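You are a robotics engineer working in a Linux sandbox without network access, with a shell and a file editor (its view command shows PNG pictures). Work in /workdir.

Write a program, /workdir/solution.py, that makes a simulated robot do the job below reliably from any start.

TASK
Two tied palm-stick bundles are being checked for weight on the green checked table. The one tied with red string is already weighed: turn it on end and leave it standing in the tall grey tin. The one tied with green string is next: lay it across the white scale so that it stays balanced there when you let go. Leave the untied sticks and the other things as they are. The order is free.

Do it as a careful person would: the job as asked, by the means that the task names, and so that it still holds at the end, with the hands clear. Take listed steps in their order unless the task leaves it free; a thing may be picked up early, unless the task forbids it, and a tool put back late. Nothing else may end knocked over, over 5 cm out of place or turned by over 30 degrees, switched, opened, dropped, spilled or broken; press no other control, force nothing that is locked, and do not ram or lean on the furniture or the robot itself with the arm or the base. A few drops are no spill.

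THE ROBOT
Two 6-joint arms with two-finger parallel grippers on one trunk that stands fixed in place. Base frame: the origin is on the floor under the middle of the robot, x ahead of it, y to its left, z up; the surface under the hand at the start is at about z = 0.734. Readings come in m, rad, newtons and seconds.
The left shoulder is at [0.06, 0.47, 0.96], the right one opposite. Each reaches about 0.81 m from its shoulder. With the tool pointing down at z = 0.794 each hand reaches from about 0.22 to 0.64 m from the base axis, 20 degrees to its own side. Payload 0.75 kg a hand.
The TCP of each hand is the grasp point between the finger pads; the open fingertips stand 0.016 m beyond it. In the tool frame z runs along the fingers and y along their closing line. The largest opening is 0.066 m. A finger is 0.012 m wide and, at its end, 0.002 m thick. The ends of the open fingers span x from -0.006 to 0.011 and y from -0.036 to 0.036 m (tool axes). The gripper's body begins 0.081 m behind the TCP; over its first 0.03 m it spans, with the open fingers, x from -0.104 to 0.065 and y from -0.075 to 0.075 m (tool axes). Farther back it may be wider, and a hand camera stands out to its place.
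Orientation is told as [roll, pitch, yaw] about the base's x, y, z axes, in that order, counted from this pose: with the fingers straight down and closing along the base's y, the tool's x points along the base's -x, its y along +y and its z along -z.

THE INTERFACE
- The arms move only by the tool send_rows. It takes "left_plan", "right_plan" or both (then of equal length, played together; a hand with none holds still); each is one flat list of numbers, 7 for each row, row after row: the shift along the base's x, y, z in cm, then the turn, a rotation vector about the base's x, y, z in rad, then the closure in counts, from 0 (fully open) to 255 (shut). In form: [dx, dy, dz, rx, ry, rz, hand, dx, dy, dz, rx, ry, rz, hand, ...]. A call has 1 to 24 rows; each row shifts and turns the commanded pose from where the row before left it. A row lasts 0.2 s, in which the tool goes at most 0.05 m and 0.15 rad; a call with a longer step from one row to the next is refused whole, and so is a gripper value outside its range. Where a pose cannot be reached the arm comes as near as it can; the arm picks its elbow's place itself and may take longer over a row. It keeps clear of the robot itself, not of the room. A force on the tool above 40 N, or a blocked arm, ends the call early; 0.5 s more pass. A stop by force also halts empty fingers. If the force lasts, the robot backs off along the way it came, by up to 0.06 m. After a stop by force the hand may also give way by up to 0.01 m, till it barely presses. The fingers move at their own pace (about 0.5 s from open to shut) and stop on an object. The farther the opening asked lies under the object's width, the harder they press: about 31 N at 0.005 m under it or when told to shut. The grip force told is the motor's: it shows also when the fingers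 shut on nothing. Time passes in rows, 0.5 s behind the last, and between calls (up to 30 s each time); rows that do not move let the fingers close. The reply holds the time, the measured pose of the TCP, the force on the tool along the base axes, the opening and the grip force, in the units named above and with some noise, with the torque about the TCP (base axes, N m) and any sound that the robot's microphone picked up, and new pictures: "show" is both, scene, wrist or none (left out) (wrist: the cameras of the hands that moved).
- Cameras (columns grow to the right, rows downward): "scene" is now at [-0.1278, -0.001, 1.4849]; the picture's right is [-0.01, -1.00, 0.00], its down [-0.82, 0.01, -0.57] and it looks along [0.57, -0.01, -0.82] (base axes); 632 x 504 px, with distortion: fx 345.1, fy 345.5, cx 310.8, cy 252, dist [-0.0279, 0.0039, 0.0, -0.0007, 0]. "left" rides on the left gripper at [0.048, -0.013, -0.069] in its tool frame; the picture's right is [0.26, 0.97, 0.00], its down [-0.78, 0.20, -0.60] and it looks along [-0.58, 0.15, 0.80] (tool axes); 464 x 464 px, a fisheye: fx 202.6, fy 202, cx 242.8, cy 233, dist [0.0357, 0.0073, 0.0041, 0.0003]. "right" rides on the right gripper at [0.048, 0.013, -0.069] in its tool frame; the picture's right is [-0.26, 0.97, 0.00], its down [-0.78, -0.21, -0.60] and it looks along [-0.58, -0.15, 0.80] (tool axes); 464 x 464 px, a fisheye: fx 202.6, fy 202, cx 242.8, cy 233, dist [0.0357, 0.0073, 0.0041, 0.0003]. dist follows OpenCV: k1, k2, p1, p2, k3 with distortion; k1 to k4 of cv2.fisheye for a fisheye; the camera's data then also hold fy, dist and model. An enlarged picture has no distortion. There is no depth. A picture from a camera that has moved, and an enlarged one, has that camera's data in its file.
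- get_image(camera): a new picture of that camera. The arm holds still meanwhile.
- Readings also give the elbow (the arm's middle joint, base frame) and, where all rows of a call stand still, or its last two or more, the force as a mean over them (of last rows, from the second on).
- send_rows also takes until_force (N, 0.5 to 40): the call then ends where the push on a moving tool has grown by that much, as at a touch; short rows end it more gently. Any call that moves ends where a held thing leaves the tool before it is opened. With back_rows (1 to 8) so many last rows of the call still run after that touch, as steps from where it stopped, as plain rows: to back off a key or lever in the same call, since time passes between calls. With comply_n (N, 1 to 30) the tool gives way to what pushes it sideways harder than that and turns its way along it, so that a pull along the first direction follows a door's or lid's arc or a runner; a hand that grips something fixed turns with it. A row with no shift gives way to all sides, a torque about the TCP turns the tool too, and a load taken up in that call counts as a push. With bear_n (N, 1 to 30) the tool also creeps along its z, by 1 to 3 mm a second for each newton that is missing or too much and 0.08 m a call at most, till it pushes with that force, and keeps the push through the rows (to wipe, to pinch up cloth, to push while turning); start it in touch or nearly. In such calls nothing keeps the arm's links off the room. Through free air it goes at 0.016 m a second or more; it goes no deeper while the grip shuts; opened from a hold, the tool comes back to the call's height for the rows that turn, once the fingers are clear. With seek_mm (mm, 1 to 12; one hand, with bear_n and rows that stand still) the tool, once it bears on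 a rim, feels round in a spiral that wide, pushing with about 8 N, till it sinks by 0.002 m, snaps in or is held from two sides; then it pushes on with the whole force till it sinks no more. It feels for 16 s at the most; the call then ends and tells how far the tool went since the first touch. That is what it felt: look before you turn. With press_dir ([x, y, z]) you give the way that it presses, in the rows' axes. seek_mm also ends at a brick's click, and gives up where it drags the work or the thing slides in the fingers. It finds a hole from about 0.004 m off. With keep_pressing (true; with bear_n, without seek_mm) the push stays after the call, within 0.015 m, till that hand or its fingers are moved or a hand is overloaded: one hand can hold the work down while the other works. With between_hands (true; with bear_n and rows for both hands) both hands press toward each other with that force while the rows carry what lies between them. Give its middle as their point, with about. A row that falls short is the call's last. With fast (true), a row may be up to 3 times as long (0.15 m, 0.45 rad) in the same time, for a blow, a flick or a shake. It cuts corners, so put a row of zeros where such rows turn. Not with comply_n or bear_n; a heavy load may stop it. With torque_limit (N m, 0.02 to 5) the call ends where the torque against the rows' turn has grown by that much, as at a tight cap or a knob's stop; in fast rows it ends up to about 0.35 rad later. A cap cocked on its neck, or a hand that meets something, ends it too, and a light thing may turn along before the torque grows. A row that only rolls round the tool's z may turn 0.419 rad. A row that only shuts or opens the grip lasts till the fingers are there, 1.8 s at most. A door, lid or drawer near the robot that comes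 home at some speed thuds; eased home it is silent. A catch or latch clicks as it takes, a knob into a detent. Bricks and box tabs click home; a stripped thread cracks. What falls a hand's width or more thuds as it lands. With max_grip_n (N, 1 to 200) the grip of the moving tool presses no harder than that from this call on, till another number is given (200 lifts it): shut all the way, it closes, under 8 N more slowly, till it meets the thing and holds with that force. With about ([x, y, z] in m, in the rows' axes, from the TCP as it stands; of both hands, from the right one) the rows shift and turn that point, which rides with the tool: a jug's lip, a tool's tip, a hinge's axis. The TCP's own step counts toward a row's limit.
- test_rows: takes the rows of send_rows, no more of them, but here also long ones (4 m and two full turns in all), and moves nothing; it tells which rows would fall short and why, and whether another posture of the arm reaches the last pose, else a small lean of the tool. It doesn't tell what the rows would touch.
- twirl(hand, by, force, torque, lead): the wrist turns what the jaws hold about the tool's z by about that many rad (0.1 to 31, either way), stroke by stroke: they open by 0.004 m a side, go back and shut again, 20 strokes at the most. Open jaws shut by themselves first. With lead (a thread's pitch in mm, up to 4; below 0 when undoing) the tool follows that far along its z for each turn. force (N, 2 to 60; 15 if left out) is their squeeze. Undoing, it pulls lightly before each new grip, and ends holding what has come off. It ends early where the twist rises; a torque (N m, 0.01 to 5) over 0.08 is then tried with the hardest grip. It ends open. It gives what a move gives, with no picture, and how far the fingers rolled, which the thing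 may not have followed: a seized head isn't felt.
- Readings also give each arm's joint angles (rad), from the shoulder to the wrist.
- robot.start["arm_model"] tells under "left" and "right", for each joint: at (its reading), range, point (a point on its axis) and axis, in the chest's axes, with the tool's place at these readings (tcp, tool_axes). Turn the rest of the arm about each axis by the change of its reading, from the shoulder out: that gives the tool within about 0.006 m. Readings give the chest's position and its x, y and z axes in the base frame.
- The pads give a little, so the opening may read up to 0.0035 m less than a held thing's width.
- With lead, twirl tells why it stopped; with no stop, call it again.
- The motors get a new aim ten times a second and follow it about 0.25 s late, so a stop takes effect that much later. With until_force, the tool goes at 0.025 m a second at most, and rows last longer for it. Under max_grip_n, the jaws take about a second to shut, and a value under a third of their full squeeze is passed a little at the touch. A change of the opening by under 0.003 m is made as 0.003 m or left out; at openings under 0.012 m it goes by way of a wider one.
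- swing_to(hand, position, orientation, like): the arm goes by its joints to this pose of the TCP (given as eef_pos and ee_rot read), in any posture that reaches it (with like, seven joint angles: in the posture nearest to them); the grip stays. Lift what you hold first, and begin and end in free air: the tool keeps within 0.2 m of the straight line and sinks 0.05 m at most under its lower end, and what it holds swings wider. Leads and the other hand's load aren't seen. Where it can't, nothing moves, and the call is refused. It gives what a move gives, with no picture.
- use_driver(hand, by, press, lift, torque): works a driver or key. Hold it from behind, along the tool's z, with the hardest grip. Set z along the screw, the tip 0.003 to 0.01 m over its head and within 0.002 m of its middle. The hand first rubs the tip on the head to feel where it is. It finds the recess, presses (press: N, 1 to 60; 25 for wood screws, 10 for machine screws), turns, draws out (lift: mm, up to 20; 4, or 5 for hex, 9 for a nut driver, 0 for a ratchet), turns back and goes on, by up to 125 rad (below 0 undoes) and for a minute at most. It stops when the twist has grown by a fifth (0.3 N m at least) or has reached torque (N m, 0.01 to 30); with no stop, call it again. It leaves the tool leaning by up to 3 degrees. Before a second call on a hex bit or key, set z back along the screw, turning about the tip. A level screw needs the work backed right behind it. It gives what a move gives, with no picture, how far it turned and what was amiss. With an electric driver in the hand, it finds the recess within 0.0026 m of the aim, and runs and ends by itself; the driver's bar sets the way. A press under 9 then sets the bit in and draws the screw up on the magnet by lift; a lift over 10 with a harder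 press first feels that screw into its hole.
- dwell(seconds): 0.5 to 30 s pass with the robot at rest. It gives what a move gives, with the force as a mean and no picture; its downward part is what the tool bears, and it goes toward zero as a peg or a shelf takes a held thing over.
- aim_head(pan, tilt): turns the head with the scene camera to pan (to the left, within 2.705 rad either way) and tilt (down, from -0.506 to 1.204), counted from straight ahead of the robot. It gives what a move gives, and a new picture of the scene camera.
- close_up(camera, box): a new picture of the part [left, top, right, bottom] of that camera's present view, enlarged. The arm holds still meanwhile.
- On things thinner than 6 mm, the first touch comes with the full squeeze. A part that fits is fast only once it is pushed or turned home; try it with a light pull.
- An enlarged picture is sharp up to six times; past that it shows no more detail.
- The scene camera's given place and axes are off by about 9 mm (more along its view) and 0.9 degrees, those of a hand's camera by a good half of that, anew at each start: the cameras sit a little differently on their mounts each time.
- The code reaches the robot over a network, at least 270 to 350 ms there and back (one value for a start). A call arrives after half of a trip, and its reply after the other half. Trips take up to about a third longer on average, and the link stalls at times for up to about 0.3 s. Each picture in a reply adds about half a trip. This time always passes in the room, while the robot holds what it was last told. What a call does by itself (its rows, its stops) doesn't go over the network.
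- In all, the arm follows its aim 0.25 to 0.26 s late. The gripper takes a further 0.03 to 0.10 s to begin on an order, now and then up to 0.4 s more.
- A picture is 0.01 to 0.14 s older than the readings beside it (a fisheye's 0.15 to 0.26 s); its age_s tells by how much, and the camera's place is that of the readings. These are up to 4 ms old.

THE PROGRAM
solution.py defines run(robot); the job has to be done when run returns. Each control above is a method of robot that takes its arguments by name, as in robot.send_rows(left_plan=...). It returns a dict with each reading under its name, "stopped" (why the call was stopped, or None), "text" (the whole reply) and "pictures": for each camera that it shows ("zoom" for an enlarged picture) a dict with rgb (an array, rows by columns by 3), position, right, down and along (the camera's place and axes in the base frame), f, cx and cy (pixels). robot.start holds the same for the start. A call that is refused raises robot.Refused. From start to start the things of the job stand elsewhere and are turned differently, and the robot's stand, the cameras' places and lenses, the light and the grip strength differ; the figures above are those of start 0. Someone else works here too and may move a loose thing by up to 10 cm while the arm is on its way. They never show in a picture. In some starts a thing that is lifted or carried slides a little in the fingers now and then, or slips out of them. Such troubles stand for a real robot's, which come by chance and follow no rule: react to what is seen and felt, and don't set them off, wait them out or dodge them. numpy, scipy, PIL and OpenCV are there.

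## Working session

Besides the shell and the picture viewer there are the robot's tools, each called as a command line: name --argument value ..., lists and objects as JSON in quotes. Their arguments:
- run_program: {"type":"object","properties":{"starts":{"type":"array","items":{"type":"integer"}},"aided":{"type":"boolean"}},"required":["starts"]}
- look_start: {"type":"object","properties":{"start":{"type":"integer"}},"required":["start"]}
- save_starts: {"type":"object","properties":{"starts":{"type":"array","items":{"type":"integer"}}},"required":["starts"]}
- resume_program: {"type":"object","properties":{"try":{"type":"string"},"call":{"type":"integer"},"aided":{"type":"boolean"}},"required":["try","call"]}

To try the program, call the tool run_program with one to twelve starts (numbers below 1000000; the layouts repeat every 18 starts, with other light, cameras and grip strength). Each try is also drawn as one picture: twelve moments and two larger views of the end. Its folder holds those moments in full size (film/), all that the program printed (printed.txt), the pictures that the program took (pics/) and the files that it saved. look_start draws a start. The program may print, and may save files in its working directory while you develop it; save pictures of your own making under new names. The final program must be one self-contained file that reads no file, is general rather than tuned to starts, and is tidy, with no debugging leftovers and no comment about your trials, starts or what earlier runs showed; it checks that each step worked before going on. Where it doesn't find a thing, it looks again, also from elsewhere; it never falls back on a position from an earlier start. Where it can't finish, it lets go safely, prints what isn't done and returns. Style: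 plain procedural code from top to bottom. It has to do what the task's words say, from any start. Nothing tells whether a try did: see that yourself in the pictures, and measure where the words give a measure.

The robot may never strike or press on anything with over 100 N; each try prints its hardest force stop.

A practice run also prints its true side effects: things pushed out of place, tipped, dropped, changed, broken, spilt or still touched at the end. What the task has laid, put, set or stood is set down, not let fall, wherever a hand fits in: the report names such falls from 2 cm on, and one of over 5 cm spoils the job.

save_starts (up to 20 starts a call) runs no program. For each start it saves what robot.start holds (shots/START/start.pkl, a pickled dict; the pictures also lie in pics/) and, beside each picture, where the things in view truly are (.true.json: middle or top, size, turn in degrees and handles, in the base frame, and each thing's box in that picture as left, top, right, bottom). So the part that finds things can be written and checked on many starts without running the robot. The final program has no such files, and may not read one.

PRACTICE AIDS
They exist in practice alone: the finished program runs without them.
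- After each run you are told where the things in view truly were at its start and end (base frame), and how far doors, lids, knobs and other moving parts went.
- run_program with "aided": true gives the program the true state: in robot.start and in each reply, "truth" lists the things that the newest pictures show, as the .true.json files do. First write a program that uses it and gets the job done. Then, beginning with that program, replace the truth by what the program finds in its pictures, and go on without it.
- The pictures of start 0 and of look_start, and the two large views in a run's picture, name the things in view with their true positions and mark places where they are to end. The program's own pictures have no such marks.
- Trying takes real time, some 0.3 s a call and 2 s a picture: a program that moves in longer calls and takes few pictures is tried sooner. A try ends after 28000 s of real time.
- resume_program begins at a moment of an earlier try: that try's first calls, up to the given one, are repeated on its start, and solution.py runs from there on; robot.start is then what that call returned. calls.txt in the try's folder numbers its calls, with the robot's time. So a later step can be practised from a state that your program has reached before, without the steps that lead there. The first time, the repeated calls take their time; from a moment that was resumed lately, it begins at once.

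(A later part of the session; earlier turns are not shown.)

```bash
cd /workdir; cat dev/p1_head.py dev/p2_see.py
```

```text
"""Stand the red-tied bundle in the tin, then lay the green-tied bundle across the scale.

A bundle's pose is (butt, frame): the middle of its cut end, and a matrix whose columns point
along the sticks, across the fan and out of the fan's flat side.
"""
import cv2
import numpy as np
from scipy.ndimage import map_coordinates
from scipy.optimize import least_squares, minimize
from scipy.spatial.transform import Rotation

X, Y, Z = np.eye(3)
DEG = np.pi / 180

# The things, in metres. Places on a bundle are counted from its butt.
TABLE_Z = 0.74
PAN_Z = TABLE_Z + 0.018
SCALE_HALF = np.array([0.11, 0.085])
PAN_MIDDLE = np.array([0.018, 0, 0])
TARE_BUTTON = np.array([-0.086, -0.055, 0])
TIN_RADIUS = 0.048
TIN_DEPTH = 0.187
RIM_Z = TABLE_Z + 0.19
LENGTH = 0.48
TAPER = {"red": 0.071, "green": 0.054}
AXIS_HEIGHT = 0.017
BALANCE_AT = 0.255
TIE_AT = 0.068
TIE_RADIUS = 0.019

# The arms, and the hand in its tool frame.
SHOULDER = {"left": np.array([0.06, 0.47, 0.96]), "right": np.array([0.06, -0.47, 0.96])}
PARKED = {"left": np.array([0.25, 0.38, 1.1]), "right": np.array([0.24, -0.33, 1.1])}
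PARKED_PITCH = 25 * DEG
EASY_REACH = 0.572
WRIST_TO_TCP = 0.2
OPEN, SHUT = 0, 255
EMPTY_GRIP = 0.018
FINGERS_DOWN = np.diag([-1.0, 1.0, -1.0])
CAMERA_TO_BUTT = np.diag([1.0, -1.0, -1.0])
HAND_OUTLINE = np.array([[x, side * y, z] for side in (-1, 1) for z in (-0.08, -0.12, -0.155)
                         for x, y in ((-0.1, 0.025), (-0.025, 0.075), (0.025, 0.075), (0.065, 0.035))])
FINGERTIP_OUTLINE = np.array([[0.0109, 0.0469, -0.005], [0.008, 0.0338, 0.016],
                              [-0.0016, 0.034, 0.016], [-0.0099, 0.0367, -0.005]])

# Least and greatest grasp (place on the bundle, pitch, roll) for each job.
LAY_GRASPS = np.array([[0.237, -28 * DEG, -10 * DEG], [0.27, 28 * DEG, 10 * DEG]])
STAND_GRASPS = np.array([[0.23, -16 * DEG, -15 * DEG], [0.27, 16 * DEG, 15 * DEG]])
LAY_ROLL = 33 * DEG

# The tin is light: a bundle that falls across it tips it. So the bundle is let go leaning well
# toward the robot, with its shaft almost on the rim.
ENTRY_LEAN, FINAL_LEAN = 6 * DEG, 13 * DEG
SHAFT_OFFSET = 0.024


# ---------------------------------------------------------------- geometry

def unit(v):
    return v / np.linalg.norm(v, axis=-1, keepdims=True)


def turn(vector):
    return Rotation.from_rotvec(vector).as_matrix()


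def turn_between(a, b):
    return Rotation.from_matrix(b @ a.T).as_rotvec()


def heading(v):
    return np.arctan2(v[1], v[0])


def half_width(colour, s):
    return np.maximum(0.015, 0.0208 + TAPER[colour] * (s - 0.2))


def half_thickness(s):
    return np.interp(s, [0.1, 0.4], [0.016, 0.012])


def point_at(pose, s):
    return pose[0] + s * pose[1][:, 0]


def lying(point, s, yaw):
    """The pose of a level bundle that has its place s at this point."""
    frame = turn(yaw * Z)
    return point - s * frame[:, 0], frame


def compose(outer, inner):
    return outer[0] + outer[1] @ inner[0], outer[1] @ inner[1]


def inverse(pose):
    return -pose[0] @ pose[1], pose[1].T


def tool_pose(reply, hand):
    tilt = Rotation.from_euler("xyz", reply[hand + "_ee_rot"]).as_matrix()
    return np.array(reply[hand + "_eef_pos"]), tilt @ FINGERS_DOWN


# ---------------------------------------------------------------- seeing

def project(view, points):
    """Pixels (column, row) of points in the base frame."""
    d = points - view["position"]
    x, y, z = d @ view["right"], d @ view["down"], d @ view["along"]
    k = view.get("dist", np.zeros(5))
    if view.get("model") == "fisheye":
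        r = np.hypot(x, y) + 1e-9
        t = np.arctan2(r, z)
        gain = t * (1 + k[0] * t ** 2 + k[1] * t ** 4 + k[2] * t ** 6 + k[3] * t ** 8) / r
        u, v = x * gain, y * gain
    else:
        u, v = x / np.maximum(z, 1e-3), y / np.maximum(z, 1e-3)
        r2 = np.minimum(u * u + v * v, 3)
        gain = 1 + k[0] * r2 + k[1] * r2 ** 2 + k[4] * r2 ** 3
        u, v = (u * gain + 2 * k[2] * u * v + k[3] * (r2 + 2 * u * u),
                v * gain + 2 * k[3] * u * v + k[2] * (r2 + 2 * v * v))
    return np.stack([view["cx"] + view["f"] * u, view["cy"] + view.get("fy", view["f"]) * v], -1)


def sample(view, layer, points):
    """A layer's values where the points show; 0 outside the picture."""
    pixels = project(view, points)
    return map_coordinates(view[layer], [pixels[..., 1], pixels[..., 0]], order=1)


def plane_grid(middle, half, z, step):
    offsets = np.arange(-half, half, step)
    x, y = np.meshgrid(middle[0] + offsets, middle[1] + offsets, indexing="ij")
    return np.stack([x, y, np.full_like(x, z)], -1)


def log_colours(picture):
    return np.log(cv2.GaussianBlur(picture["rgb"].astype(np.float32), (0, 0), 0.8) + 6)


def colour_cast(picture):
    """How far a camera's colours are off, judged by the green cloth."""
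    pixels = project(picture, plane_grid([0.6, 0.1], 0.3, TABLE_Z, 0.005)).reshape(-1, 2).T[::-1]
    r, g, b = (map_coordinates(c, pixels, order=1) for c in np.moveaxis(log_colours(picture), -1, 0))
    cloth = g > np.percentile(g, 90) - 0.6
    cloth &= r - g <= np.median((r - g)[cloth])
    return np.array([np.median((r - g)[cloth]) + 0.12, 0, np.median((b - g)[cloth]) + 0.07])


def make_view(picture, cast):
    """The picture's camera data with one layer for each colour that matters."""
    r, g, b = np.moveaxis(log_colours(picture) - cast, -1, 0)
    top = np.maximum(r, g)
    lit = np.clip((top - np.percentile(top, 85) + 1.35) / 0.3, 0, 1)
    green = (g - r > 0.1) * (g - b > 0.35) * (g > 3.8) * 1.0
    return dict(picture, light=g, lit=lit, green=green, hidden=np.zeros(g.shape),
                wood=np.clip((r - b - 0.17) / 0.25, 0, 1) * np.clip((r - g + 0.05) / 0.1, 0, 1),
                red=(r - g > 0.42) * (g - b < 0.75 * (r - g) - 0.1) * (r > 3.8) * 1.0,
                cloth=np.clip((g - r - 0.02) / 0.06, 0, 1) * (g - b < 0.25) * lit)


def camera_offset(view, position, axes):
    """Where a hand's camera truly sits, from its open fingertips: a shift in the tool frame."""
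    share = np.linspace(0.15, 0.85, 6)[:, None]
    points, outward = [], []
    for side in (-1, 1):
        corners = position + (FINGERTIP_OUTLINE * [1, side, 1]) @ axes.T
        for a, b in zip(corners, corners[1:]):
            normal = unit(np.cross(b - a, a - view["position"]))
            points += list(a + share * (b - a))
            outward += [normal * np.sign(normal @ (a - corners.mean(0)))] * len(share)
    points, outward = np.array(points), np.array(outward)

    def contrast(shifts, gap):
        at = points - (shifts @ axes.T)[..., None, :]
        step = sample(view, "light", at + gap * outward) - sample(view, "light", at - gap * outward)
        return np.tanh(step / 0.9).mean(-1)

    span = np.arange(-0.018, 0.0181, 0.0015)
    shifts = np.stack(np.meshgrid(span, span, span), -1).reshape(-1, 3)
    best = shifts[np.argmax(contrast(shifts, 0.0012))]
    best = minimize(lambda shift: -contrast(shift, 0.0006), best, method="Nelder-Mead",
                    options={"initial_simplex": best + 0.001 * np.eye(4, 3), "xatol": 1e-4}).x
    return best if contrast(best, 0.0012) > 0.5 else np.zeros(3)


def step_position(profiles, inner, outer):
    """For each profile: the index at which it drops most sharply, and by how much."""
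    kernel = np.r_[np.full(inner, 1 / inner), np.full(outer, -1 / outer)]
    drops = np.lib.stride_tricks.sliding_window_view(profiles, inner + outer, axis=-1) @ kernel
    return drops.argmax(-1) + inner - 0.5, drops.max(-1)


def search_bundle(view, colour, z):
    """The rough pose of the bundle with a tie of this colour lying anywhere on the table."""
    grid = plane_grid([0.62, 0.1], 0.65, z + 0.7 * TIE_RADIUS, 0.003)
    ties = cv2.morphologyEx((sample(view, colour, grid) > 0.4).astype(np.uint8), cv2.MORPH_CLOSE, np.ones((3, 3)))
    ties = cv2.morphologyEx(ties, cv2.MORPH_OPEN, np.ones((5, 5)))
    count, labels, stats, _ = cv2.connectedComponentsWithStats(ties)
    s = np.arange(0.02, 0.38, 0.01)[:, None]
    inside = np.stack(np.broadcast_arrays(s - TIE_AT, half_width(colour, s) * [-0.6, 0, 0.6], 0), -1).reshape(-1, 3)
    beside = np.stack(np.broadcast_arrays(s - TIE_AT, (half_width(colour, s) + 0.014) * [-1, 1], 0), -1).reshape(-1, 3)
    frames = turn(np.arange(0, 360, 1.5)[:, None] * DEG * Z)

    def woodiness(tie, pattern):
        points = tie + pattern @ frames.transpose(0, 2, 1)
        lit = sample(view, "lit", points)
        return (sample(view, "wood", points) * lit).sum(-1) / np.maximum(lit.sum(-1), 0.5 * len(pattern))

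    best, pose = 0.55, None
    for label in range(1, count):
        if 30 < stats[label, cv2.CC_STAT_AREA] < 900:
            tie = grid[labels == label].mean(0) - 0.7 * TIE_RADIUS * Z
            scores = woodiness(tie, inside) - 0.55 * woodiness(tie, beside)
            if scores.max() > best:
                best, frame = scores.max(), frames[scores.argmax()]
                pose = tie - TIE_AT * frame[:, 0], frame
    return pose


def tie_pixel(view, colour, near):
    """The middle of the tie that shows next to a point, without its loose ends."""
    size = view["f"] * TIE_RADIUS / np.linalg.norm(near - view["position"])
    wide, narrow = (cv2.getStructuringElement(cv2.MORPH_ELLIPSE, (int(size * k) | 1,) * 2) for k in (0.3, 0.55))
    mask = cv2.morphologyEx(view[colour].astype(np.uint8), cv2.MORPH_CLOSE, wide)
    _, _, stats, middles = cv2.connectedComponentsWithStats(cv2.morphologyEx(mask, cv2.MORPH_OPEN, narrow))
    away = np.linalg.norm(middles - project(view, near), axis=1)
    fits = [i for i in range(1, len(stats)) if 0.4 < stats[i, cv2.CC_STAT_AREA] / size ** 2 < 9
            and away[i] < 2.5 * size + 0.05 * view["f"]]
    return middles[min(fits, key=lambda i: away[i])] if fits else None


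def tie_front(view, pose):
    """The spot of a bundle's tie that faces the camera."""
    middle = point_at(pose, TIE_AT)
    toward = view["position"] - middle
    return middle + 0.7 * TIE_RADIUS * unit(toward - (toward @ pose[1][:, 0]) * pose[1][:, 0])


def silhouette(view, colour, pose, s):
    """For places along a bundle: its middle, the way to its edge as seen, and how far that is."""
    butt, frame = pose
    middles = butt + s[:, None] * frame[:, 0]
    toward = view["position"] - butt
    toward -= (toward @ frame[:, 0]) * frame[:, 0]
    sideways = unit(np.cross(toward, frame[:, 0]))
    wide, deep = (np.hypot(half_width(colour, s) * (v @ frame[:, 1]), half_thickness(s) * (v @ frame[:, 2]))
                  for v in (sideways, unit(toward)))
    return middles, sideways, wide / np.sqrt(np.maximum(1 - deep ** 2 / (toward @ toward), 0.5))


def fit_bundle(view, colour, guess, anchor, slack):
    """Fit a bundle's outline and tie to a picture, or return None.

    slack tells how far the guess may be off at the place `anchor`: along, across and up (m),
    then in slope and in heading (rad).
    """
    tie = tie_pixel(view, colour, point_at(guess, TIE_AT))
    if tie is None:
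        return None
    slack = np.r_[slack, 0.002]
    stations = np.tile(np.r_[0.012, 0.024, 0.036, np.arange(0.1, 0.33, 0.008)], 2)
    sides = np.repeat([-1, 1], len(stations) // 2)

    def posed(x):
        frame = guess[1] @ turn([0, x[3], x[4]])
        return guess[0] + guess[1] @ (x[:3] + anchor * X) - anchor * frame[:, 0], frame

    def misfit(x, edges, s, side):
        _, frame = pose = posed(x)
        middles, sideways, widths = silhouette(view, colour, pose, s)
        off = project(view, tie_front(view, pose)) - tie
        gaps = ((edges - view["position"]) * np.cross(
            frame[:, 0], unit(middles + (side * (widths + x[5]))[:, None] * sideways - view["position"]))).sum(-1)
        gaps /= np.linalg.norm(np.cross(frame[:, 0], unit(edges - view["position"])), axis=-1)
        gaps /= 0.0006 + np.linalg.norm(edges - view["position"], axis=-1) / view["f"]
        return np.r_[x / slack, off / [3, 1.5], np.sign(gaps) * np.sqrt(np.log1p(gaps ** 2))]

    x = least_squares(misfit, np.zeros(6), x_scale=slack, args=(np.zeros((0, 3)), stations[:0], sides[:0])).x
    for reach in (0.02, 0.01, 0.005):
        middles, sideways, widths = silhouette(view, colour, posed(x), stations)
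        offsets = widths[:, None] + x[5] + np.arange(-reach - 0.002, reach + 0.006, 0.0002)
        across = sides[:, None] * sideways
        index, drop = step_position(sample(view, "wood", middles[:, None] + offsets[..., None] * across[:, None]), 10, 30)
        edges = middles + (offsets[:, 0] + 0.0002 * index)[:, None] * across
        good = (drop > 0.45) & (sample(view, "lit", edges + 0.004 * across) > 0.5)
        if min(good[sides < 0].sum(), good[sides > 0].sum()) < 7:
            view["dev"] = dict(edges=edges[good], tie=tie, x=x)  # dev
            return None
        fit = least_squares(misfit, x, x_scale=slack, args=(edges[good], stations[good], sides[good]))
        x = fit.x
    view["dev"] = dict(edges=edges[good], s=stations[good], side=sides[good], res=fit.fun, tie=tie, x=x)  # dev
    return posed(x) if np.median(np.abs(fit.fun[8:])) < 0.9 else None


def refit_by_tie(view, pose, grip):
    """The red bundle's pose after it may have slid or turned about the place where it is gripped, or None."""
    toward = unit((view["position"] - pose[0]) @ pose[1] * [0, 1, 1])
    arc = turn(np.linspace(-1.3, 1.3, 9)[:, None] * X) @ toward
    on_tie = np.vstack([(TIE_AT + ds - grip) * X + TIE_RADIUS * arc for ds in (-0.008, 0, 0.008)])
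    beside = np.vstack([(TIE_AT + ds - grip) * X + 0.016 * arc for ds in (-0.04, 0.035)])
    moves = np.stack(np.meshgrid(np.linspace(-0.03, 0.03, 9), np.linspace(-0.25, 0.25, 51),
                                 np.linspace(-0.08, 0.08, 17)), -1).reshape(-1, 3)
    frames = (pose[1] @ turn(moves * [0, 1, 1])).transpose(0, 2, 1)
    on, off = (sample(view, "red", point_at(pose, grip) + (points - (moves * X)[:, None]) @ frames).mean(-1)
               for points in (on_tie, beside))
    scores = on - off - 0.03 * (moves[:, 0] / 0.015) ** 2
    view["dev_tie"] = scores.max()  # dev
    if scores.max() < 0.35:
        return None
    move = np.average(moves, axis=0, weights=np.exp(scores / 0.04))
    view["dev_move"] = move  # dev
    frame = pose[1] @ turn(move * [0, 1, 1])
    return point_at(pose, grip) - (grip + move[0]) * frame[:, 0], frame


def find_scale(view, near, reach):
    """The scale's middle and frame (x away from its display), or None."""
    step = 0.004
    grid = plane_grid(near, reach + 0.17, PAN_Z, step)
    seen = sample(view, "lit", grid) * (1 - sample(view, "wood", grid))
    light = sample(view, "light", grid)
    white = 2 * np.clip(light - np.median(light[seen > 0.5]), -0.15, 0.25)
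    white = (seen * (white + 0.5 - sample(view, "cloth", grid))).astype(np.float32)
    patch = plane_grid([0, 0], 0.162, 0, step) + [step / 2, step / 2, 0]

    def outside(points):
        corner = np.abs(points[..., :2]) - SCALE_HALF + 0.02
        return np.linalg.norm(np.maximum(corner, 0), axis=-1) + np.minimum(corner.max(-1), 0) - 0.02

    best, found = 0.6, None
    for yaw in np.arange(-90, 90, 3) * DEG:
        distance = outside(patch @ turn(yaw * Z))
        inner, outer = (distance < 0) & (distance > -0.035), (distance > 0) & (distance < 0.025)
        scores = cv2.filter2D(white, -1, inner / inner.sum() - outer / outer.sum(), borderType=cv2.BORDER_CONSTANT)
        scores[np.linalg.norm(grid[..., :2] - near[:2], axis=-1) > reach] = 0
        if scores.max() > best:
            best, found = scores.max(), (grid.reshape(-1, 3)[scores.argmax()], turn(yaw * Z))
    view["dev_scale"] = best  # dev
    return found


def find_tin(view, near, reach, least_seen):
    """The middle of the tin's mouth, a dark disc at the height of its rim, or None.

    least_seen is the share of the rim that must show past whatever the layer "hidden" marks.
    """
    rim = TIN_RADIUS * turn(np.arange(0, 360, 5)[:, None] * DEG * Z)[:, :, 0]

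    def contrast(middles, gap):
        outer, inner = (middles[..., None, :] + k * rim for k in (1 + gap, 1 - gap))
        seen = (1 - sample(view, "hidden", outer)) * (1 - sample(view, "hidden", inner))
        steps = np.tanh((sample(view, "light", outer) - sample(view, "light", inner)) / 0.4)
        return (seen * steps).mean(-1) / np.maximum(seen.mean(-1), least_seen)

    grid = plane_grid(near, reach, near[2], 0.005).reshape(-1, 3)
    best = grid[np.argmax(contrast(grid, 0.16))]
    for gap in (0.1, 0.05):
        best = minimize(lambda middle: ((middle[2] - near[2]) / 0.07) ** 2 - contrast(middle, gap), best,
                        method="Nelder-Mead", options={"initial_simplex": best + 0.004 * np.eye(4, 3), "xatol": 2e-4}).x
    view["dev_tin"] = contrast(best, 0.08)  # dev
    return best if contrast(best, 0.08) > 0.58 else None


def hide_bundle_and_hand(view, pose, axes):
    """Mark in the view what the held red bundle and the gripper's rail cover."""
    middles, sideways, widths = silhouette(view, "red", pose, np.linspace(0, 0.3, 16))
    edge = (widths + 0.004)[:, None] * sideways
    dips = np.r_[np.arange(0.15, -0.25, -0.005), -0.8]
    rays = view["position"] + (np.linspace(-1.2, 1.2, 25)[:, None, None] * Y + dips[:, None] * Z - X) @ axes.T
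    top = int(step_position(np.exp(sample(view, "light", rays)).mean(0), 4, 8)[0]) - 2
    view["dev_rail"] = dips[top]  # dev
    for outline in (np.vstack([middles + edge, (middles - edge)[::-1]]), np.vstack([rays[:, top], rays[::-1, -1]])):
        cv2.fillPoly(view["hidden"], [project(view, outline).round().astype(np.int32)], 1)
```

```bash
cd /workdir; cat dev/p3_move.py dev/p4_plan.py
```

```text
# ---------------------------------------------------------------- moving and looking

def send(bot, hand, shift, rotation, pace=0.04, **options):
    """One straight move in rows of at most `pace` metres. False if it was stopped."""
    count = int(max(np.linalg.norm(shift) / pace, np.linalg.norm(rotation) / (3.5 * pace))) + 1
    row = [float(v) for v in (*(100 * shift / count), *(rotation / count), bot["closure"][hand])]
    for done in range(0, count, 24):
        bot["reply"] = bot["robot"].send_rows(**{hand + "_plan": row * min(24, count - done)}, **options)
        if bot["reply"]["stopped"]:
            return False
    return True


def go(bot, hand, position, axes=None, tolerance=0.015, tries=3, pace=0.04, **options):
    """Move to a pose. The soft joints fall short, so what is left of the way is sent again."""
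    for _ in range(tries):
        here, now = tool_pose(bot["reply"], hand)
        free = send(bot, hand, position - here, np.zeros(3) if axes is None else turn_between(now, axes), pace, **options)
        trace_move(bot, hand, position, axes)  # dev
        if np.linalg.norm(tool_pose(bot["reply"], hand)[0] - position) < tolerance:
            return True
        if not free:
            break
    return False


def wrist(position, axes):
    return position - WRIST_TO_TCP * axes[:, 2]


def wrist_reach(hand, position, axes):
    return np.linalg.norm(wrist(position, axes) - SHOULDER[hand])


def wrist_yaw(hand, position, axes):
    """The hand's heading, counted the way round that its last joint can turn; and that joint's turn."""
    outward = heading(wrist(position, axes) - SHOULDER[hand])
    twist = (heading(axes[:, 1]) - outward + np.pi / 2) % (2 * np.pi) - np.pi
    return outward + twist, twist


def travel(bot, hand, position, axes):
    """A long move through free air, with the wrist turning the way round that it can."""
    here, now = tool_pose(bot["reply"], hand)
    yaw = wrist_yaw(hand, position, axes)[0] - wrist_yaw(hand, here, now)[0]
    if abs(yaw) > 2:
        go(bot, hand, (here + position) / 2, turn(yaw / 2 * Z) @ now, tries=1)
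    return go(bot, hand, position, axes, tolerance=0.02)


def set_grip(bot, hand, closure):
    """Open or shut a hand; returns its opening."""
    bot["closure"][hand] = closure
    send(bot, hand, np.zeros(3), np.zeros(3))
    return bot["reply"][hand + "_grip_width"]


def cross_over(bot, hand, position, axes):
    """Take an empty hand to a pose by a way that runs sideways only close to the trunk, clear of the tin."""
    here, now = tool_pose(bot["reply"], hand)
    outer = max(here, position, key=lambda point: point[0])
    if abs(here[1] - position[1]) > 0.1:
        travel(bot, hand, np.array([PARKED[hand][0], outer[1], PARKED[hand][2]]), now if outer is here else axes)
    return travel(bot, hand, position, axes)


def park(bot, hand):
    """Take an empty hand up and out of the head camera's view."""
    if np.linalg.norm(tool_pose(bot["reply"], hand)[0] - PARKED[hand]) > 0.04:
        cross_over(bot, hand, PARKED[hand], turn(-PARKED_PITCH * Y) @ CAMERA_TO_BUTT)


def hand_view(bot, hand):
    picture = bot["robot"].get_image(camera=hand)["pictures"][hand]
    position = picture["position"] + tool_pose(bot["reply"], hand)[1] @ bot["camera"][hand]
    return make_view(dict(picture, position=position), bot["cast"][hand])


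def head_view(bot, pan):
    """An enlarged picture of the table from the head camera."""
    picture = bot["robot"].aim_head(pan=pan, tilt=0.85)["pictures"]["scene"]
    corners = np.array([[0.25, 0.45, TABLE_Z], [0.25, -0.4, TABLE_Z], [0.95, 0, RIM_Z], [0.35, -0.4, RIM_Z]])
    pixels = np.clip(project(picture, corners @ turn(pan * Z).T), 0, np.array(picture["rgb"].shape[1::-1]) - 1)
    box = [int(v) for v in (*pixels.min(0), *pixels.max(0))]
    picture = bot["robot"].close_up(camera="scene", box=box)["pictures"]["zoom"]
    return make_view(dict(picture, position=picture["position"] + bot["shift"]), colour_cast(picture))


def set_up(robot):
    """The robot with its last readings and what is known of its cameras.

    "shift" brings what the head sees in line with what the hands find; each grasp adjusts it.
    """
    bot = {"robot": robot, "reply": robot.start, "closure": {}, "cast": {}, "camera": {}, "shift": np.zeros(3)}
    for hand in SHOULDER:
        picture = robot.start["pictures"][hand]
        bot["closure"][hand] = OPEN
        bot["cast"][hand] = colour_cast(picture)
        bot["camera"][hand] = camera_offset(make_view(picture, bot["cast"][hand]), *tool_pose(robot.start, hand))
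    return bot


# ---------------------------------------------------------------- planning

def hand_pose(pose, grasp):
    """The hand's pose for a grasp (place on the bundle, pitch, roll), its lower fingertip on the ground."""
    s, pitch, roll = grasp
    height = 0.017 * np.cos(roll) + 0.035 * abs(np.sin(roll)) - AXIS_HEIGHT
    return compose(pose, (np.array([s, -height * np.tan(roll), height]),
                          turn(roll * X) @ turn(-pitch * Y) @ CAMERA_TO_BUTT))


def room_to_tin(points, things):
    if things["tin"] is None:
        return 1.0
    offsets = points - things["tin"]
    return np.hypot(np.linalg.norm(offsets[:, :2], axis=1) - TIN_RADIUS, np.maximum(offsets[:, 2], 0)).min()


def tare_button(things):
    return things["scale"][0] + things["scale"][1] @ TARE_BUTTON


def strain(hand, pose, grasp, things):
    """By how many metres a grasp overstretches the arm, overturns the wrist and crowds tin and button."""
    position, axes = hand_pose(pose, grasp)
    reach, twist = wrist_reach(hand, position, axes), abs(wrist_yaw(hand, position, axes)[1])
    to_tin = room_to_tin(position + HAND_OUTLINE @ axes.T, things)
    fingers = position + np.array([[0, -0.035, 0.016], [0, -0.02, 0.016], [0, 0.02, 0.016], [0, 0.035, 0.016]]) @ axes.T
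    to_button = np.linalg.norm((fingers - tare_button(things))[:, :2], axis=1).min()
    return np.maximum([reach - EASY_REACH, 0.01 * (twist - 2.9), 0.025 - to_tin, 0.035 - to_button], 0)


def stand_misfit(grasp, pose, things):
    wishes = (grasp - [BALANCE_AT, 0, 0]) / [0.01, 7 * DEG, 5 * DEG]
    return np.r_[wishes, strain("right", pose, grasp, things) / 0.002]


def plan_standing(pose, things):
    """The right hand's grasp for standing a bundle in the tin, and how awkward it is."""
    fit = least_squares(stand_misfit, STAND_GRASPS.mean(0) + 0.01, args=(pose, things),
                        bounds=STAND_GRASPS, x_scale=np.ptp(STAND_GRASPS, axis=0))
    return fit.x, fit.cost


def on_scale(scale, spot):
    """The pose of a bundle that lies on the scale; spot is (x, y, yaw) of its balance point from the pan's middle."""
    return compose(scale, lying(PAN_MIDDLE + [spot[0], spot[1], AXIS_HEIGHT], BALANCE_AT, spot[2]))


def plan_laying(pose, things, to_stand):
    """How to lay a bundle on the scale: to stay, or to be taken from there to the tin.

    Returns the hand, its grasp for taking, the spot, and its grasp for laying, which may be
    rolled farther to reach the spot.
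    """
    def misfit(x, hand):
        taking, spot, laying = x[:3], x[3:6], x[[0, 1, 6]]
        laid = on_scale(things["scale"], spot)
        to_button = abs((tare_button(things) - laid[0]) @ laid[1][:, 1])
        to_tin = room_to_tin(point_at(laid, np.linspace(0.2, LENGTH, 15)[:, None]), things)
        crowding = np.maximum([0.04 - to_button, 0.075 - to_tin], 0)
        strains = np.r_[strain(hand, pose, taking, things), strain(hand, laid, laying, things), crowding]
        wishes = x[:7] - [BALANCE_AT, 0, 0, -0.04 if to_stand else 0, 0, 0, taking[2]]
        wishes /= [0.012, 15 * DEG, 5 * DEG, 0.01, 0.01, 5 * DEG, (3 if to_stand else 12) * DEG]
        return np.r_[wishes, strains / 0.002, stand_misfit(x[7:], laid, things) if to_stand else x[7:] - first[7:]]

    spots_and_rolls = np.array([[-0.06, -0.04, -20 * DEG, -LAY_ROLL], [0.04, 0.04, 20 * DEG, LAY_ROLL]])
    low, high = np.hstack([LAY_GRASPS, spots_and_rolls, STAND_GRASPS])
    first = (low + high) / 2 + 0.01
    fits = {hand: least_squares(misfit, first, bounds=(low, high), x_scale=high - low, args=(hand,)) for hand in SHOULDER}
    hand = min(fits, key=lambda hand: fits[hand].cost)
    things["dev_fit"] = fits  # dev
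    x = fits[hand].x
    return hand, x[:3], x[3:6], x[[0, 1, 6]]


def upright(held, tin, depth, lean=ENTRY_LEAN, up=Z):
    """The right hand's pose that has the held bundle this deep in the tin, leaning toward the robot.

    The butt keeps to the tin's middle until the shaft comes close to the rim. The hand points as
    far to the right as it can reach, which keeps the arm off what stands beside the table.
    """
    def posed(azimuth, depth, lean):
        axes = turn(azimuth * Z) @ turn(-90 * DEG * Y) @ CAMERA_TO_BUTT
        axes = turn(np.cross(axes @ held[1][:, 0], turn(-lean * Y) @ up)) @ axes
        return tin - min(depth * np.sin(lean), SHAFT_OFFSET) * X - axes @ point_at(held, depth), axes

    for azimuth in np.arange(-15, 16, 5) * DEG:
        if wrist_reach("right", *posed(azimuth, -0.06, ENTRY_LEAN)) < EASY_REACH - 0.02:
            break
    return posed(azimuth, depth, lean)
```

```bash
cd /workdir; cat dev/p5_do.py dev/spy.py; cat dev/tr.sh; ls runs
```

```text
# ---------------------------------------------------------------- finding the things

def over_scale(pose, scale, first, last, margin):
    """Whether some of a lying bundle between these two places is over the scale."""
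    points = point_at(pose, np.linspace(first, last, 20)[:, None])
    return (np.abs((points - scale[0]) @ scale[1])[:, :2] < SCALE_HALF + margin).all(1).any()


def stands_in(view, tin):
    """Whether sticks show in the tin's dark mouth."""
    mouth = plane_grid(tin, TIN_RADIUS, tin[2], 0.003)
    mouth = mouth[np.linalg.norm(mouth - tin, axis=-1) < 0.9 * TIN_RADIUS]
    view["dev_stands"] = np.mean(sample(view, "wood", mouth) * sample(view, "lit", mouth))  # dev
    return np.mean(sample(view, "wood", mouth) * sample(view, "lit", mouth)) > 0.1


def survey(bot):
    """Find scale, tin and bundles with the head camera; what is missing is sought from elsewhere."""
    things = {"scale": None, "tin": None, "red": None, "green": None, "standing": False}
    for camera, aim in (("head", 0.0), ("head", -0.25), ("head", 0.25), ("right", -0.15), ("left", 0.15)):
        for hand in SHOULDER:
            park(bot, hand)
        if camera == "head":
            view = head_view(bot, aim)
        else:
            travel(bot, camera, np.array([0.26, aim, 1.1]), turn(-55 * DEG * Y) @ CAMERA_TO_BUTT)
            view = hand_view(bot, camera)
        if things["scale"] is None:
            things["scale"] = find_scale(view, np.array([0.55, 0, PAN_Z]), 0.3)
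        if things["tin"] is None:
            things["tin"] = find_tin(view, np.array([0.6, -0.2, RIM_Z]), 0.35, 0.55)
        for colour in ("red", "green"):
            pose = None if things[colour] else search_bundle(view, colour, TABLE_Z + AXIS_HEIGHT)
            if pose and things["scale"] and over_scale(pose, things["scale"], 0.19, 0.33, 0):
                pose = search_bundle(view, colour, PAN_Z + AXIS_HEIGHT)
            things[colour] = things[colour] or pose
        if things["tin"] is not None and not things["red"]:
            things["standing"] = things["standing"] or stands_in(view, things["tin"])
        note("survey", camera, *(k[0] + str(v if not isinstance(v, tuple) else (v[0].round(3), round(heading(v[1][:, 0]) / DEG))) for k, v in things.items()), np.array([view.get(k, 0) for k in ("dev_scale", "dev_tin", "dev_stands")]).round(2), tin=things["tin"], scale=things["scale"], pose=things["red"] or things["green"])  # dev
        if things["scale"] and things["tin"] is not None and things["green"] and (things["red"] or things["standing"]):
            break
    return things


def sight_lying(bot, hand, colour, pose, s):
    """A lying bundle's pose as the hand's camera sees it, or None if it isn't where it was."""
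    view = hand_view(bot, hand)
    seen = fit_bundle(view, colour, pose, s, [0.03, 0.03, 0.003, 0.03, 0.08])
    note("sight", seen and (point_at(seen, s).round(3), round(heading(seen[1][:, 0]) / DEG, 1)), pose=seen)  # dev
    return seen and lying(np.r_[point_at(seen, s)[:2], pose[0][2]], s, heading(seen[1][:, 0]))


def sight_held(bot, held):
    """A picture from the right hand, and the red bundle's pose in that hand now.

    The pose is None once the bundle is lost, or has turned too far to go into the tin.
    """
    view, tool = hand_view(bot, "right"), tool_pose(bot["reply"], "right")
    pose = refit_by_tie(view, compose(tool, held), inverse(held)[0][0])
    held = pose and compose(inverse(tool), pose)
    note("held", round(view["dev_tie"], 2), pose and "s %.3f pitch %.1f yaw %.1f" % (inverse(held)[0][0], *(np.arcsin(held[1][:0:-1, 0]) / DEG)), pose=pose)  # dev
    true_things("red-tied stick bundle", "tall stick tin")  # dev
    return view, held if held and holds(bot, "right") and abs(held[1][2, 0]) < np.sin(23 * DEG) else None


def sight_tin(bot, view, held, tin, reach, least_seen):
    """The middle of the tin's mouth as it shows past the bundle in the right hand, or None."""
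    tool = tool_pose(bot["reply"], "right")
    hide_bundle_and_hand(view, compose(tool, held), tool[1])
    seen = find_tin(view, tin, reach, least_seen)
    note("tin", seen, round(view["dev_tin"], 2), tin=seen)  # dev
    return None if seen is None else np.r_[seen[:2], RIM_Z]


# ---------------------------------------------------------------- handling

def holds(bot, hand):
    return bot["reply"][hand + "_grip_width"] > EMPTY_GRIP


def above(target, frame, height):
    """A place over a hand pose: back along the fingers, and toward the shoulder so that no joint turns back."""
    position, axes = target
    lean = (frame[:, 1] @ axes[:, 2]) / axes[2, 2]
    return position + height * (Z - 0.4 * X) + min(height, 0.045) * lean * frame[:, 1]


def touch_down(bot, hand, position, axes=None, down=-Z, gap=0.012):
    """Come down to a gap over a place, then feel for the ground; returns how high over the place it was met."""
    go(bot, hand, position - gap * down, axes, tolerance=0.006, tries=2, pace=0.01)
    rows = {hand + "_plan": [0, 0, 0, 0, 0, 0, bot["closure"][hand]] * 12}
    for _ in range(5):
        before = tool_pose(bot["reply"], hand)[0][2]
        bot["reply"] = bot["robot"].send_rows(**rows, bear_n=2, press_dir=down.tolist())
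        trace_move(bot, hand, position, None)  # dev
        after = tool_pose(bot["reply"], hand)[0][2]
        if before - after < 0.006:
            break
    return after - position[2]


def let_go(bot, hand, frame):
    """Open the hand and lift it off a lying bundle."""
    set_grip(bot, hand, OPEN)
    here = tool_pose(bot["reply"], hand)
    go(bot, hand, above(here, frame, 0.045), pace=0.015)
    go(bot, hand, above(here, frame, max(RIM_Z + 0.05 - here[0][2], 0.045)), tolerance=0.04)


def approach(bot, hand, colour, pose, grasp):
    """Come down over a lying bundle, looking on the way. Returns its pose, or None if the grasp needs a new plan."""
    s, shift = grasp[0], bot["shift"]
    expected, target = point_at(pose, s), hand_pose(pose, grasp)
    farthest = max(wrist_reach(hand, *target), EASY_REACH) + 0.01
    for height, leeway in ((0.21, 0.025), (0.11, 0), (0.045, 0)):
        if leeway:
            cross_over(bot, hand, above(target, pose[1], height), target[1])
        else:
            go(bot, hand, above(target, pose[1], height), target[1], tolerance=0.008)
        pose = sight_lying(bot, hand, colour, pose, s)
        if not pose:
            return None
        drift, target = point_at(pose, s) - expected, hand_pose(pose, grasp)
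        if np.linalg.norm(drift) < 0.05:
            bot["shift"] = np.clip(shift + drift, -0.045, 0.045)
        note("drift", drift.round(3), round(wrist_reach(hand, *target), 3))  # dev
        if np.linalg.norm(drift) > 0.025 + leeway or wrist_reach(hand, *target) > farthest + leeway:
            return None
    return pose


def pick(bot, hand, colour, pose, grasp):
    """Take hold of a lying bundle. Returns its pose in the hand, or None with the hand open and clear."""
    frame, pose = pose[1], approach(bot, hand, colour, pose, grasp)
    if pose:
        position, across = hand_pose(pose, grasp)[0], pose[1][:, 1]
        for _ in range(5):
            here, axes = tool_pose(bot["reply"], hand)
            off = (above((position, axes), pose[1], here[2] - position[2]) - here) @ across
            if abs(off) < 0.003:
                break
            send(bot, hand, off * across, np.zeros(3))
        height = touch_down(bot, hand, position)
        if height < 0.014 and set_grip(bot, hand, SHUT) > EMPTY_GRIP:
            held = compose(inverse(tool_pose(bot["reply"], hand)), (pose[0] + height * Z, pose[1]))
            note("gripped", bot["reply"][hand + "_grip_width"], inverse(held)[0])  # dev
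            true_things("red-tied stick bundle" if colour == "red" else "tied stick bundle")  # dev
            return held[0] - point_at(held, grasp[0])[1] * Y, held[1]
    let_go(bot, hand, frame)
    return None


def put_down(bot, hand, target, frame):
    """Bring the hand down to a pose in which its bundle lies on something, and let go."""
    if holds(bot, hand):
        go(bot, hand, above(target, frame, 0.035), target[1], tolerance=0.006, pace=0.02)
        touch_down(bot, hand, target[0])
    let_go(bot, hand, frame)


def lay_on_scale(bot, colour, things, hand, taking, spot, laying):
    """Take a lying bundle and lay it across the scale. False if it wasn't taken."""
    note("lay", colour, hand, taking, spot, laying[2])  # dev
    shift, pose = bot["shift"], things[colour]
    if not pick(bot, hand, colour, pose, taking):
        return False
    scale = things["scale"][0] + bot["shift"] - shift, things["scale"][1]
    laid, taken = on_scale(scale, spot), tool_pose(bot["reply"], hand)
    height = 0.06 if laid[1][:, 0] @ pose[1][:, 0] > 0.8 else 0.23
    go(bot, hand, np.r_[taken[0][:2], laid[0][2] + 0.06], pace=0.02)
    if height > 0.06:
        go(bot, hand, above(taken, pose[1], height))
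    if pose[0][2] < PAN_Z + AXIS_HEIGHT / 2:
        laid = on_scale(find_scale(head_view(bot, 0.0), scale[0], 0.13) or scale, spot)
        note("laid", laid[0], on_scale(scale, spot)[0], pose=laid)  # dev
    target = hand_pose(laid, laying)
    if holds(bot, hand):
        travel(bot, hand, above(target, laid[1], height), target[1])
    put_down(bot, hand, target, laid[1])
    return True


def hover_over_tin(bot, held, tin):
    """Turn the red bundle on end beside the tin, find the tin, and bring the butt close over its mouth.

    Returns the bundle's pose in the hand and the tin's place, or None.
    """
    for aside in ([-0.06, 0.075, 0], [-0.13, 0.06, 0], [-0.06, 0.075, 0], [-0.06, 0, 0]):
        travel(bot, "right", *upright(held, tin + aside, -0.07))
        view, held = sight_held(bot, held)
        if not held:
            break
        seen = sight_tin(bot, view, held, tin, 0.14, 0.55)
        if seen is None:
            continue
        tin = seen
        for depth in (-0.06, -0.03):
            go(bot, "right", *upright(held, tin - 0.01 * X, depth), tolerance=0.008, pace=0.025)
        view, held = sight_held(bot, held)
        if not held:
            break
        seen = sight_tin(bot, view, held, tin, 0.03, 0.25)
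        if seen is not None:
            return held, seen
        go(bot, "right", *upright(held, tin, -0.07))
    return None


def lower_into_tin(bot, held, tin):
    """Lower the red bundle into the tin, looking on the way. True once it stands on the bottom."""
    up, first = Z, None
    for depth, lean in ((0.04, ENTRY_LEAN), (0.115, ENTRY_LEAN), (0.15, FINAL_LEAN)):
        go(bot, "right", *upright(held, tin, depth, lean, up), tolerance=0.012, tries=2, pace=0.02)
        seen = sight_tin(bot, hand_view(bot, "right"), held, tin, 0.03, 0.55)
        true_things("red-tied stick bundle", "tall stick tin")  # dev
        if not holds(bot, "right") or (seen is None and first is None):
            return False
        if seen is not None:
            # The tin seems to drift as the wrist sinks, by as much as the hand is truly tilted.
            tin, height = seen, wrist(*tool_pose(bot["reply"], "right"))[2]
            first = first or (tin, height)
            up = unit(Z + np.clip((tin - first[0]) / max(first[1] - height, 0.07), -0.15, 0.15))
            note("up", (up[:2] / DEG).round(1))  # dev
    position, axes = upright(held, tin, depth, lean, up)
    down = turn(-lean * Y) @ -Z
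    return touch_down(bot, "right", position + (TIN_DEPTH - depth) * down, axes, down, 0.025) < 0.04


def stand_in_tin(bot, things, grasp):
    """Take the red bundle, turn it on end and stand it in the tin; failing that, lay it back."""
    note("stand", grasp)  # dev
    frame, held = things["red"][1], pick(bot, "right", "red", things["red"], grasp)
    if not held:
        return
    taken = tool_pose(bot["reply"], "right")
    lifted = above(taken, frame, 0.2)
    go(bot, "right", taken[0] + 0.1 * Z - 0.02 * X, pace=0.02)
    _, held = sight_held(bot, held)
    if held:
        go(bot, "right", lifted, tolerance=0.04)
        over_tin = hover_over_tin(bot, held, things["tin"])
        if (over_tin and lower_into_tin(bot, *over_tin)) or not holds(bot, "right"):
            sight_tin(bot, hand_view(bot, "right"), held, things["tin"], 0.05, 0.55); note("up", "final"); true_things("red-tied stick bundle", "tall stick tin")  # dev
            set_grip(bot, "right", OPEN)
            here, axes = tool_pose(bot["reply"], "right")
            go(bot, "right", here - 0.11 * axes[:, 2] * [1, 1, 0], pace=0.015)
            return
        here, _ = tool_pose(bot["reply"], "right")
        go(bot, "right", np.r_[here[:2], RIM_Z + grasp[0] + 0.06], pace=0.02)
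        travel(bot, "right", lifted, taken[1])
    put_down(bot, "right", taken, frame)


def lies_across(things, margin):
    """Whether the green bundle lies across the scale with its balance point this near the pan's middle."""
    point, frame = compose(inverse(things["scale"]), (point_at(things["green"], BALANCE_AT), things["green"][1]))
    note("balance", point - PAN_MIDDLE)  # dev
    return all(np.abs(point - PAN_MIDDLE)[:2] < margin) and abs(frame[0, 0]) > 0.9


def run(robot):
    bot = set_up(robot)
    things = survey(bot)

    # Where the red bundle lies awkwardly for the right hand, it is first laid nearer on the scale.
    patience = 1.5
    for _ in range(10):
        if not things["red"] or not things["scale"] or things["tin"] is None:
            break
        grasp, awkward = plan_standing(things["red"], things)
        hand, taking, spot, laying = plan_laying(things["red"], things, to_stand=True)
        if awkward < plan_standing(on_scale(things["scale"], spot), things)[1] + patience:
            stand_in_tin(bot, things, grasp)
        elif lay_on_scale(bot, "red", things, hand, taking, spot, laying):
            patience += 4
        things = survey(bot)

    margin = 0.045
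    for _ in range(9):
        if not things["green"] or not things["scale"] or lies_across(things, margin):
            break
        if things["red"] and over_scale(things["red"], things["scale"], 0, LENGTH, 0.02):
            break
        if lay_on_scale(bot, "green", things, *plan_laying(things["green"], things, to_stand=False)):
            margin = min(margin + 0.003, 0.055)
        things = survey(bot)

    for hand in SHOULDER:
        park(bot, hand)
    if not things["standing"]:
        print("Not done: the red-tied bundle is not seen standing in the tin.")
    if not (things["green"] and things["scale"] and lies_across(things, 0.06)):
        print("Not done: the green-tied bundle is not seen balanced on the scale.")


import pickle, time, traceback
np.set_printoptions(precision=4, suppress=True, linewidth=220)
LOG = []
TRACE = []
def say(*a): TRACE.append(' '.join(str(x) for x in a))
class Spy:
    def __init__(self, robot):
        self._r = robot; self.start = robot.start; self.Refused = robot.Refused; self.n = 0
        LOG.append(('start', {}, robot.start))
    def __getattr__(self, name):
        def f(**kw):
            r = getattr(self._r, name)(**kw); self.n += 1
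            LOG.append((name, kw, r))
            if r.get('stopped'): say('   #%d STOPPED' % self.n, r['stopped'])
            return r
        return f
def note(tag, *a, **kw):
    LOG.append(('note', dict(kw, tag=tag), a)); say('#%d' % sum(l[0] not in ('note', 'start') for l in LOG), tag, *a)
def trace_move(bot, hand, position, axes):
    r = bot['reply']; p, R = tool_pose(r, hand)
    say('   #%d %s t %.1f to' % (bot['robot'].n, hand, r['clock']), np.round(position, 3), 'err', np.round((p - position) * 1000).astype(int),
          '' if axes is None else np.round(turn_between(axes, R) / DEG, 1), 'F', np.round(r[hand + '_ft_force']).astype(int), 'w', r[hand + '_grip_width'],
          'q', np.round(np.delete(r[hand + '_joint angles'], 2), 2))
def true_things(*names):
    for l in LOG[::-1]:
        if l[0] != 'note' and l[2].get('truth'):
            for t in l[2]['truth']:
                if t['name'] in names: say('      TRUE', t['name'], t['centre'], t['yaw'], t['tilt'], t['foot_top_z'])
            return
_run = run
def run(robot):
    try:
        _run(Spy(robot))
    except Exception:
        print(traceback.format_exc())
    open('trace.txt', 'w').write('\n'.join(TRACE) + '\n')
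    pickle.dump(LOG, open('log.pkl', 'wb'))
sed -e 's/array//g; s/np.float64//g; s/np.float32//g; s/  */ /g; s/ the commanded pose now lies.*//; s/stopped in row//; s/the force on the tool changed by as much as was asked;/touch/' /workdir/runs/$1/trace.txt | cut -c1-${2:-200}
002_start0
003_start0
004_start1
004_start4
005_start1
005_start11
005_start2
005_start4
005_start5
005_start6
006_start0
007_start3
008_start1
008_start15
008_start3
009_start12
009_start2
009_start4
009_start6
010_start10
010_start12
010_start2
010_start4
010_start6
010_start7
011_start4
012_start7
013_start0
013_start11
013_start2
013_start4
014_start21
014_start22
014_start23
014_start26
014_start27
014_start31
014_start32
014_start33
014_start34
014_start35
```

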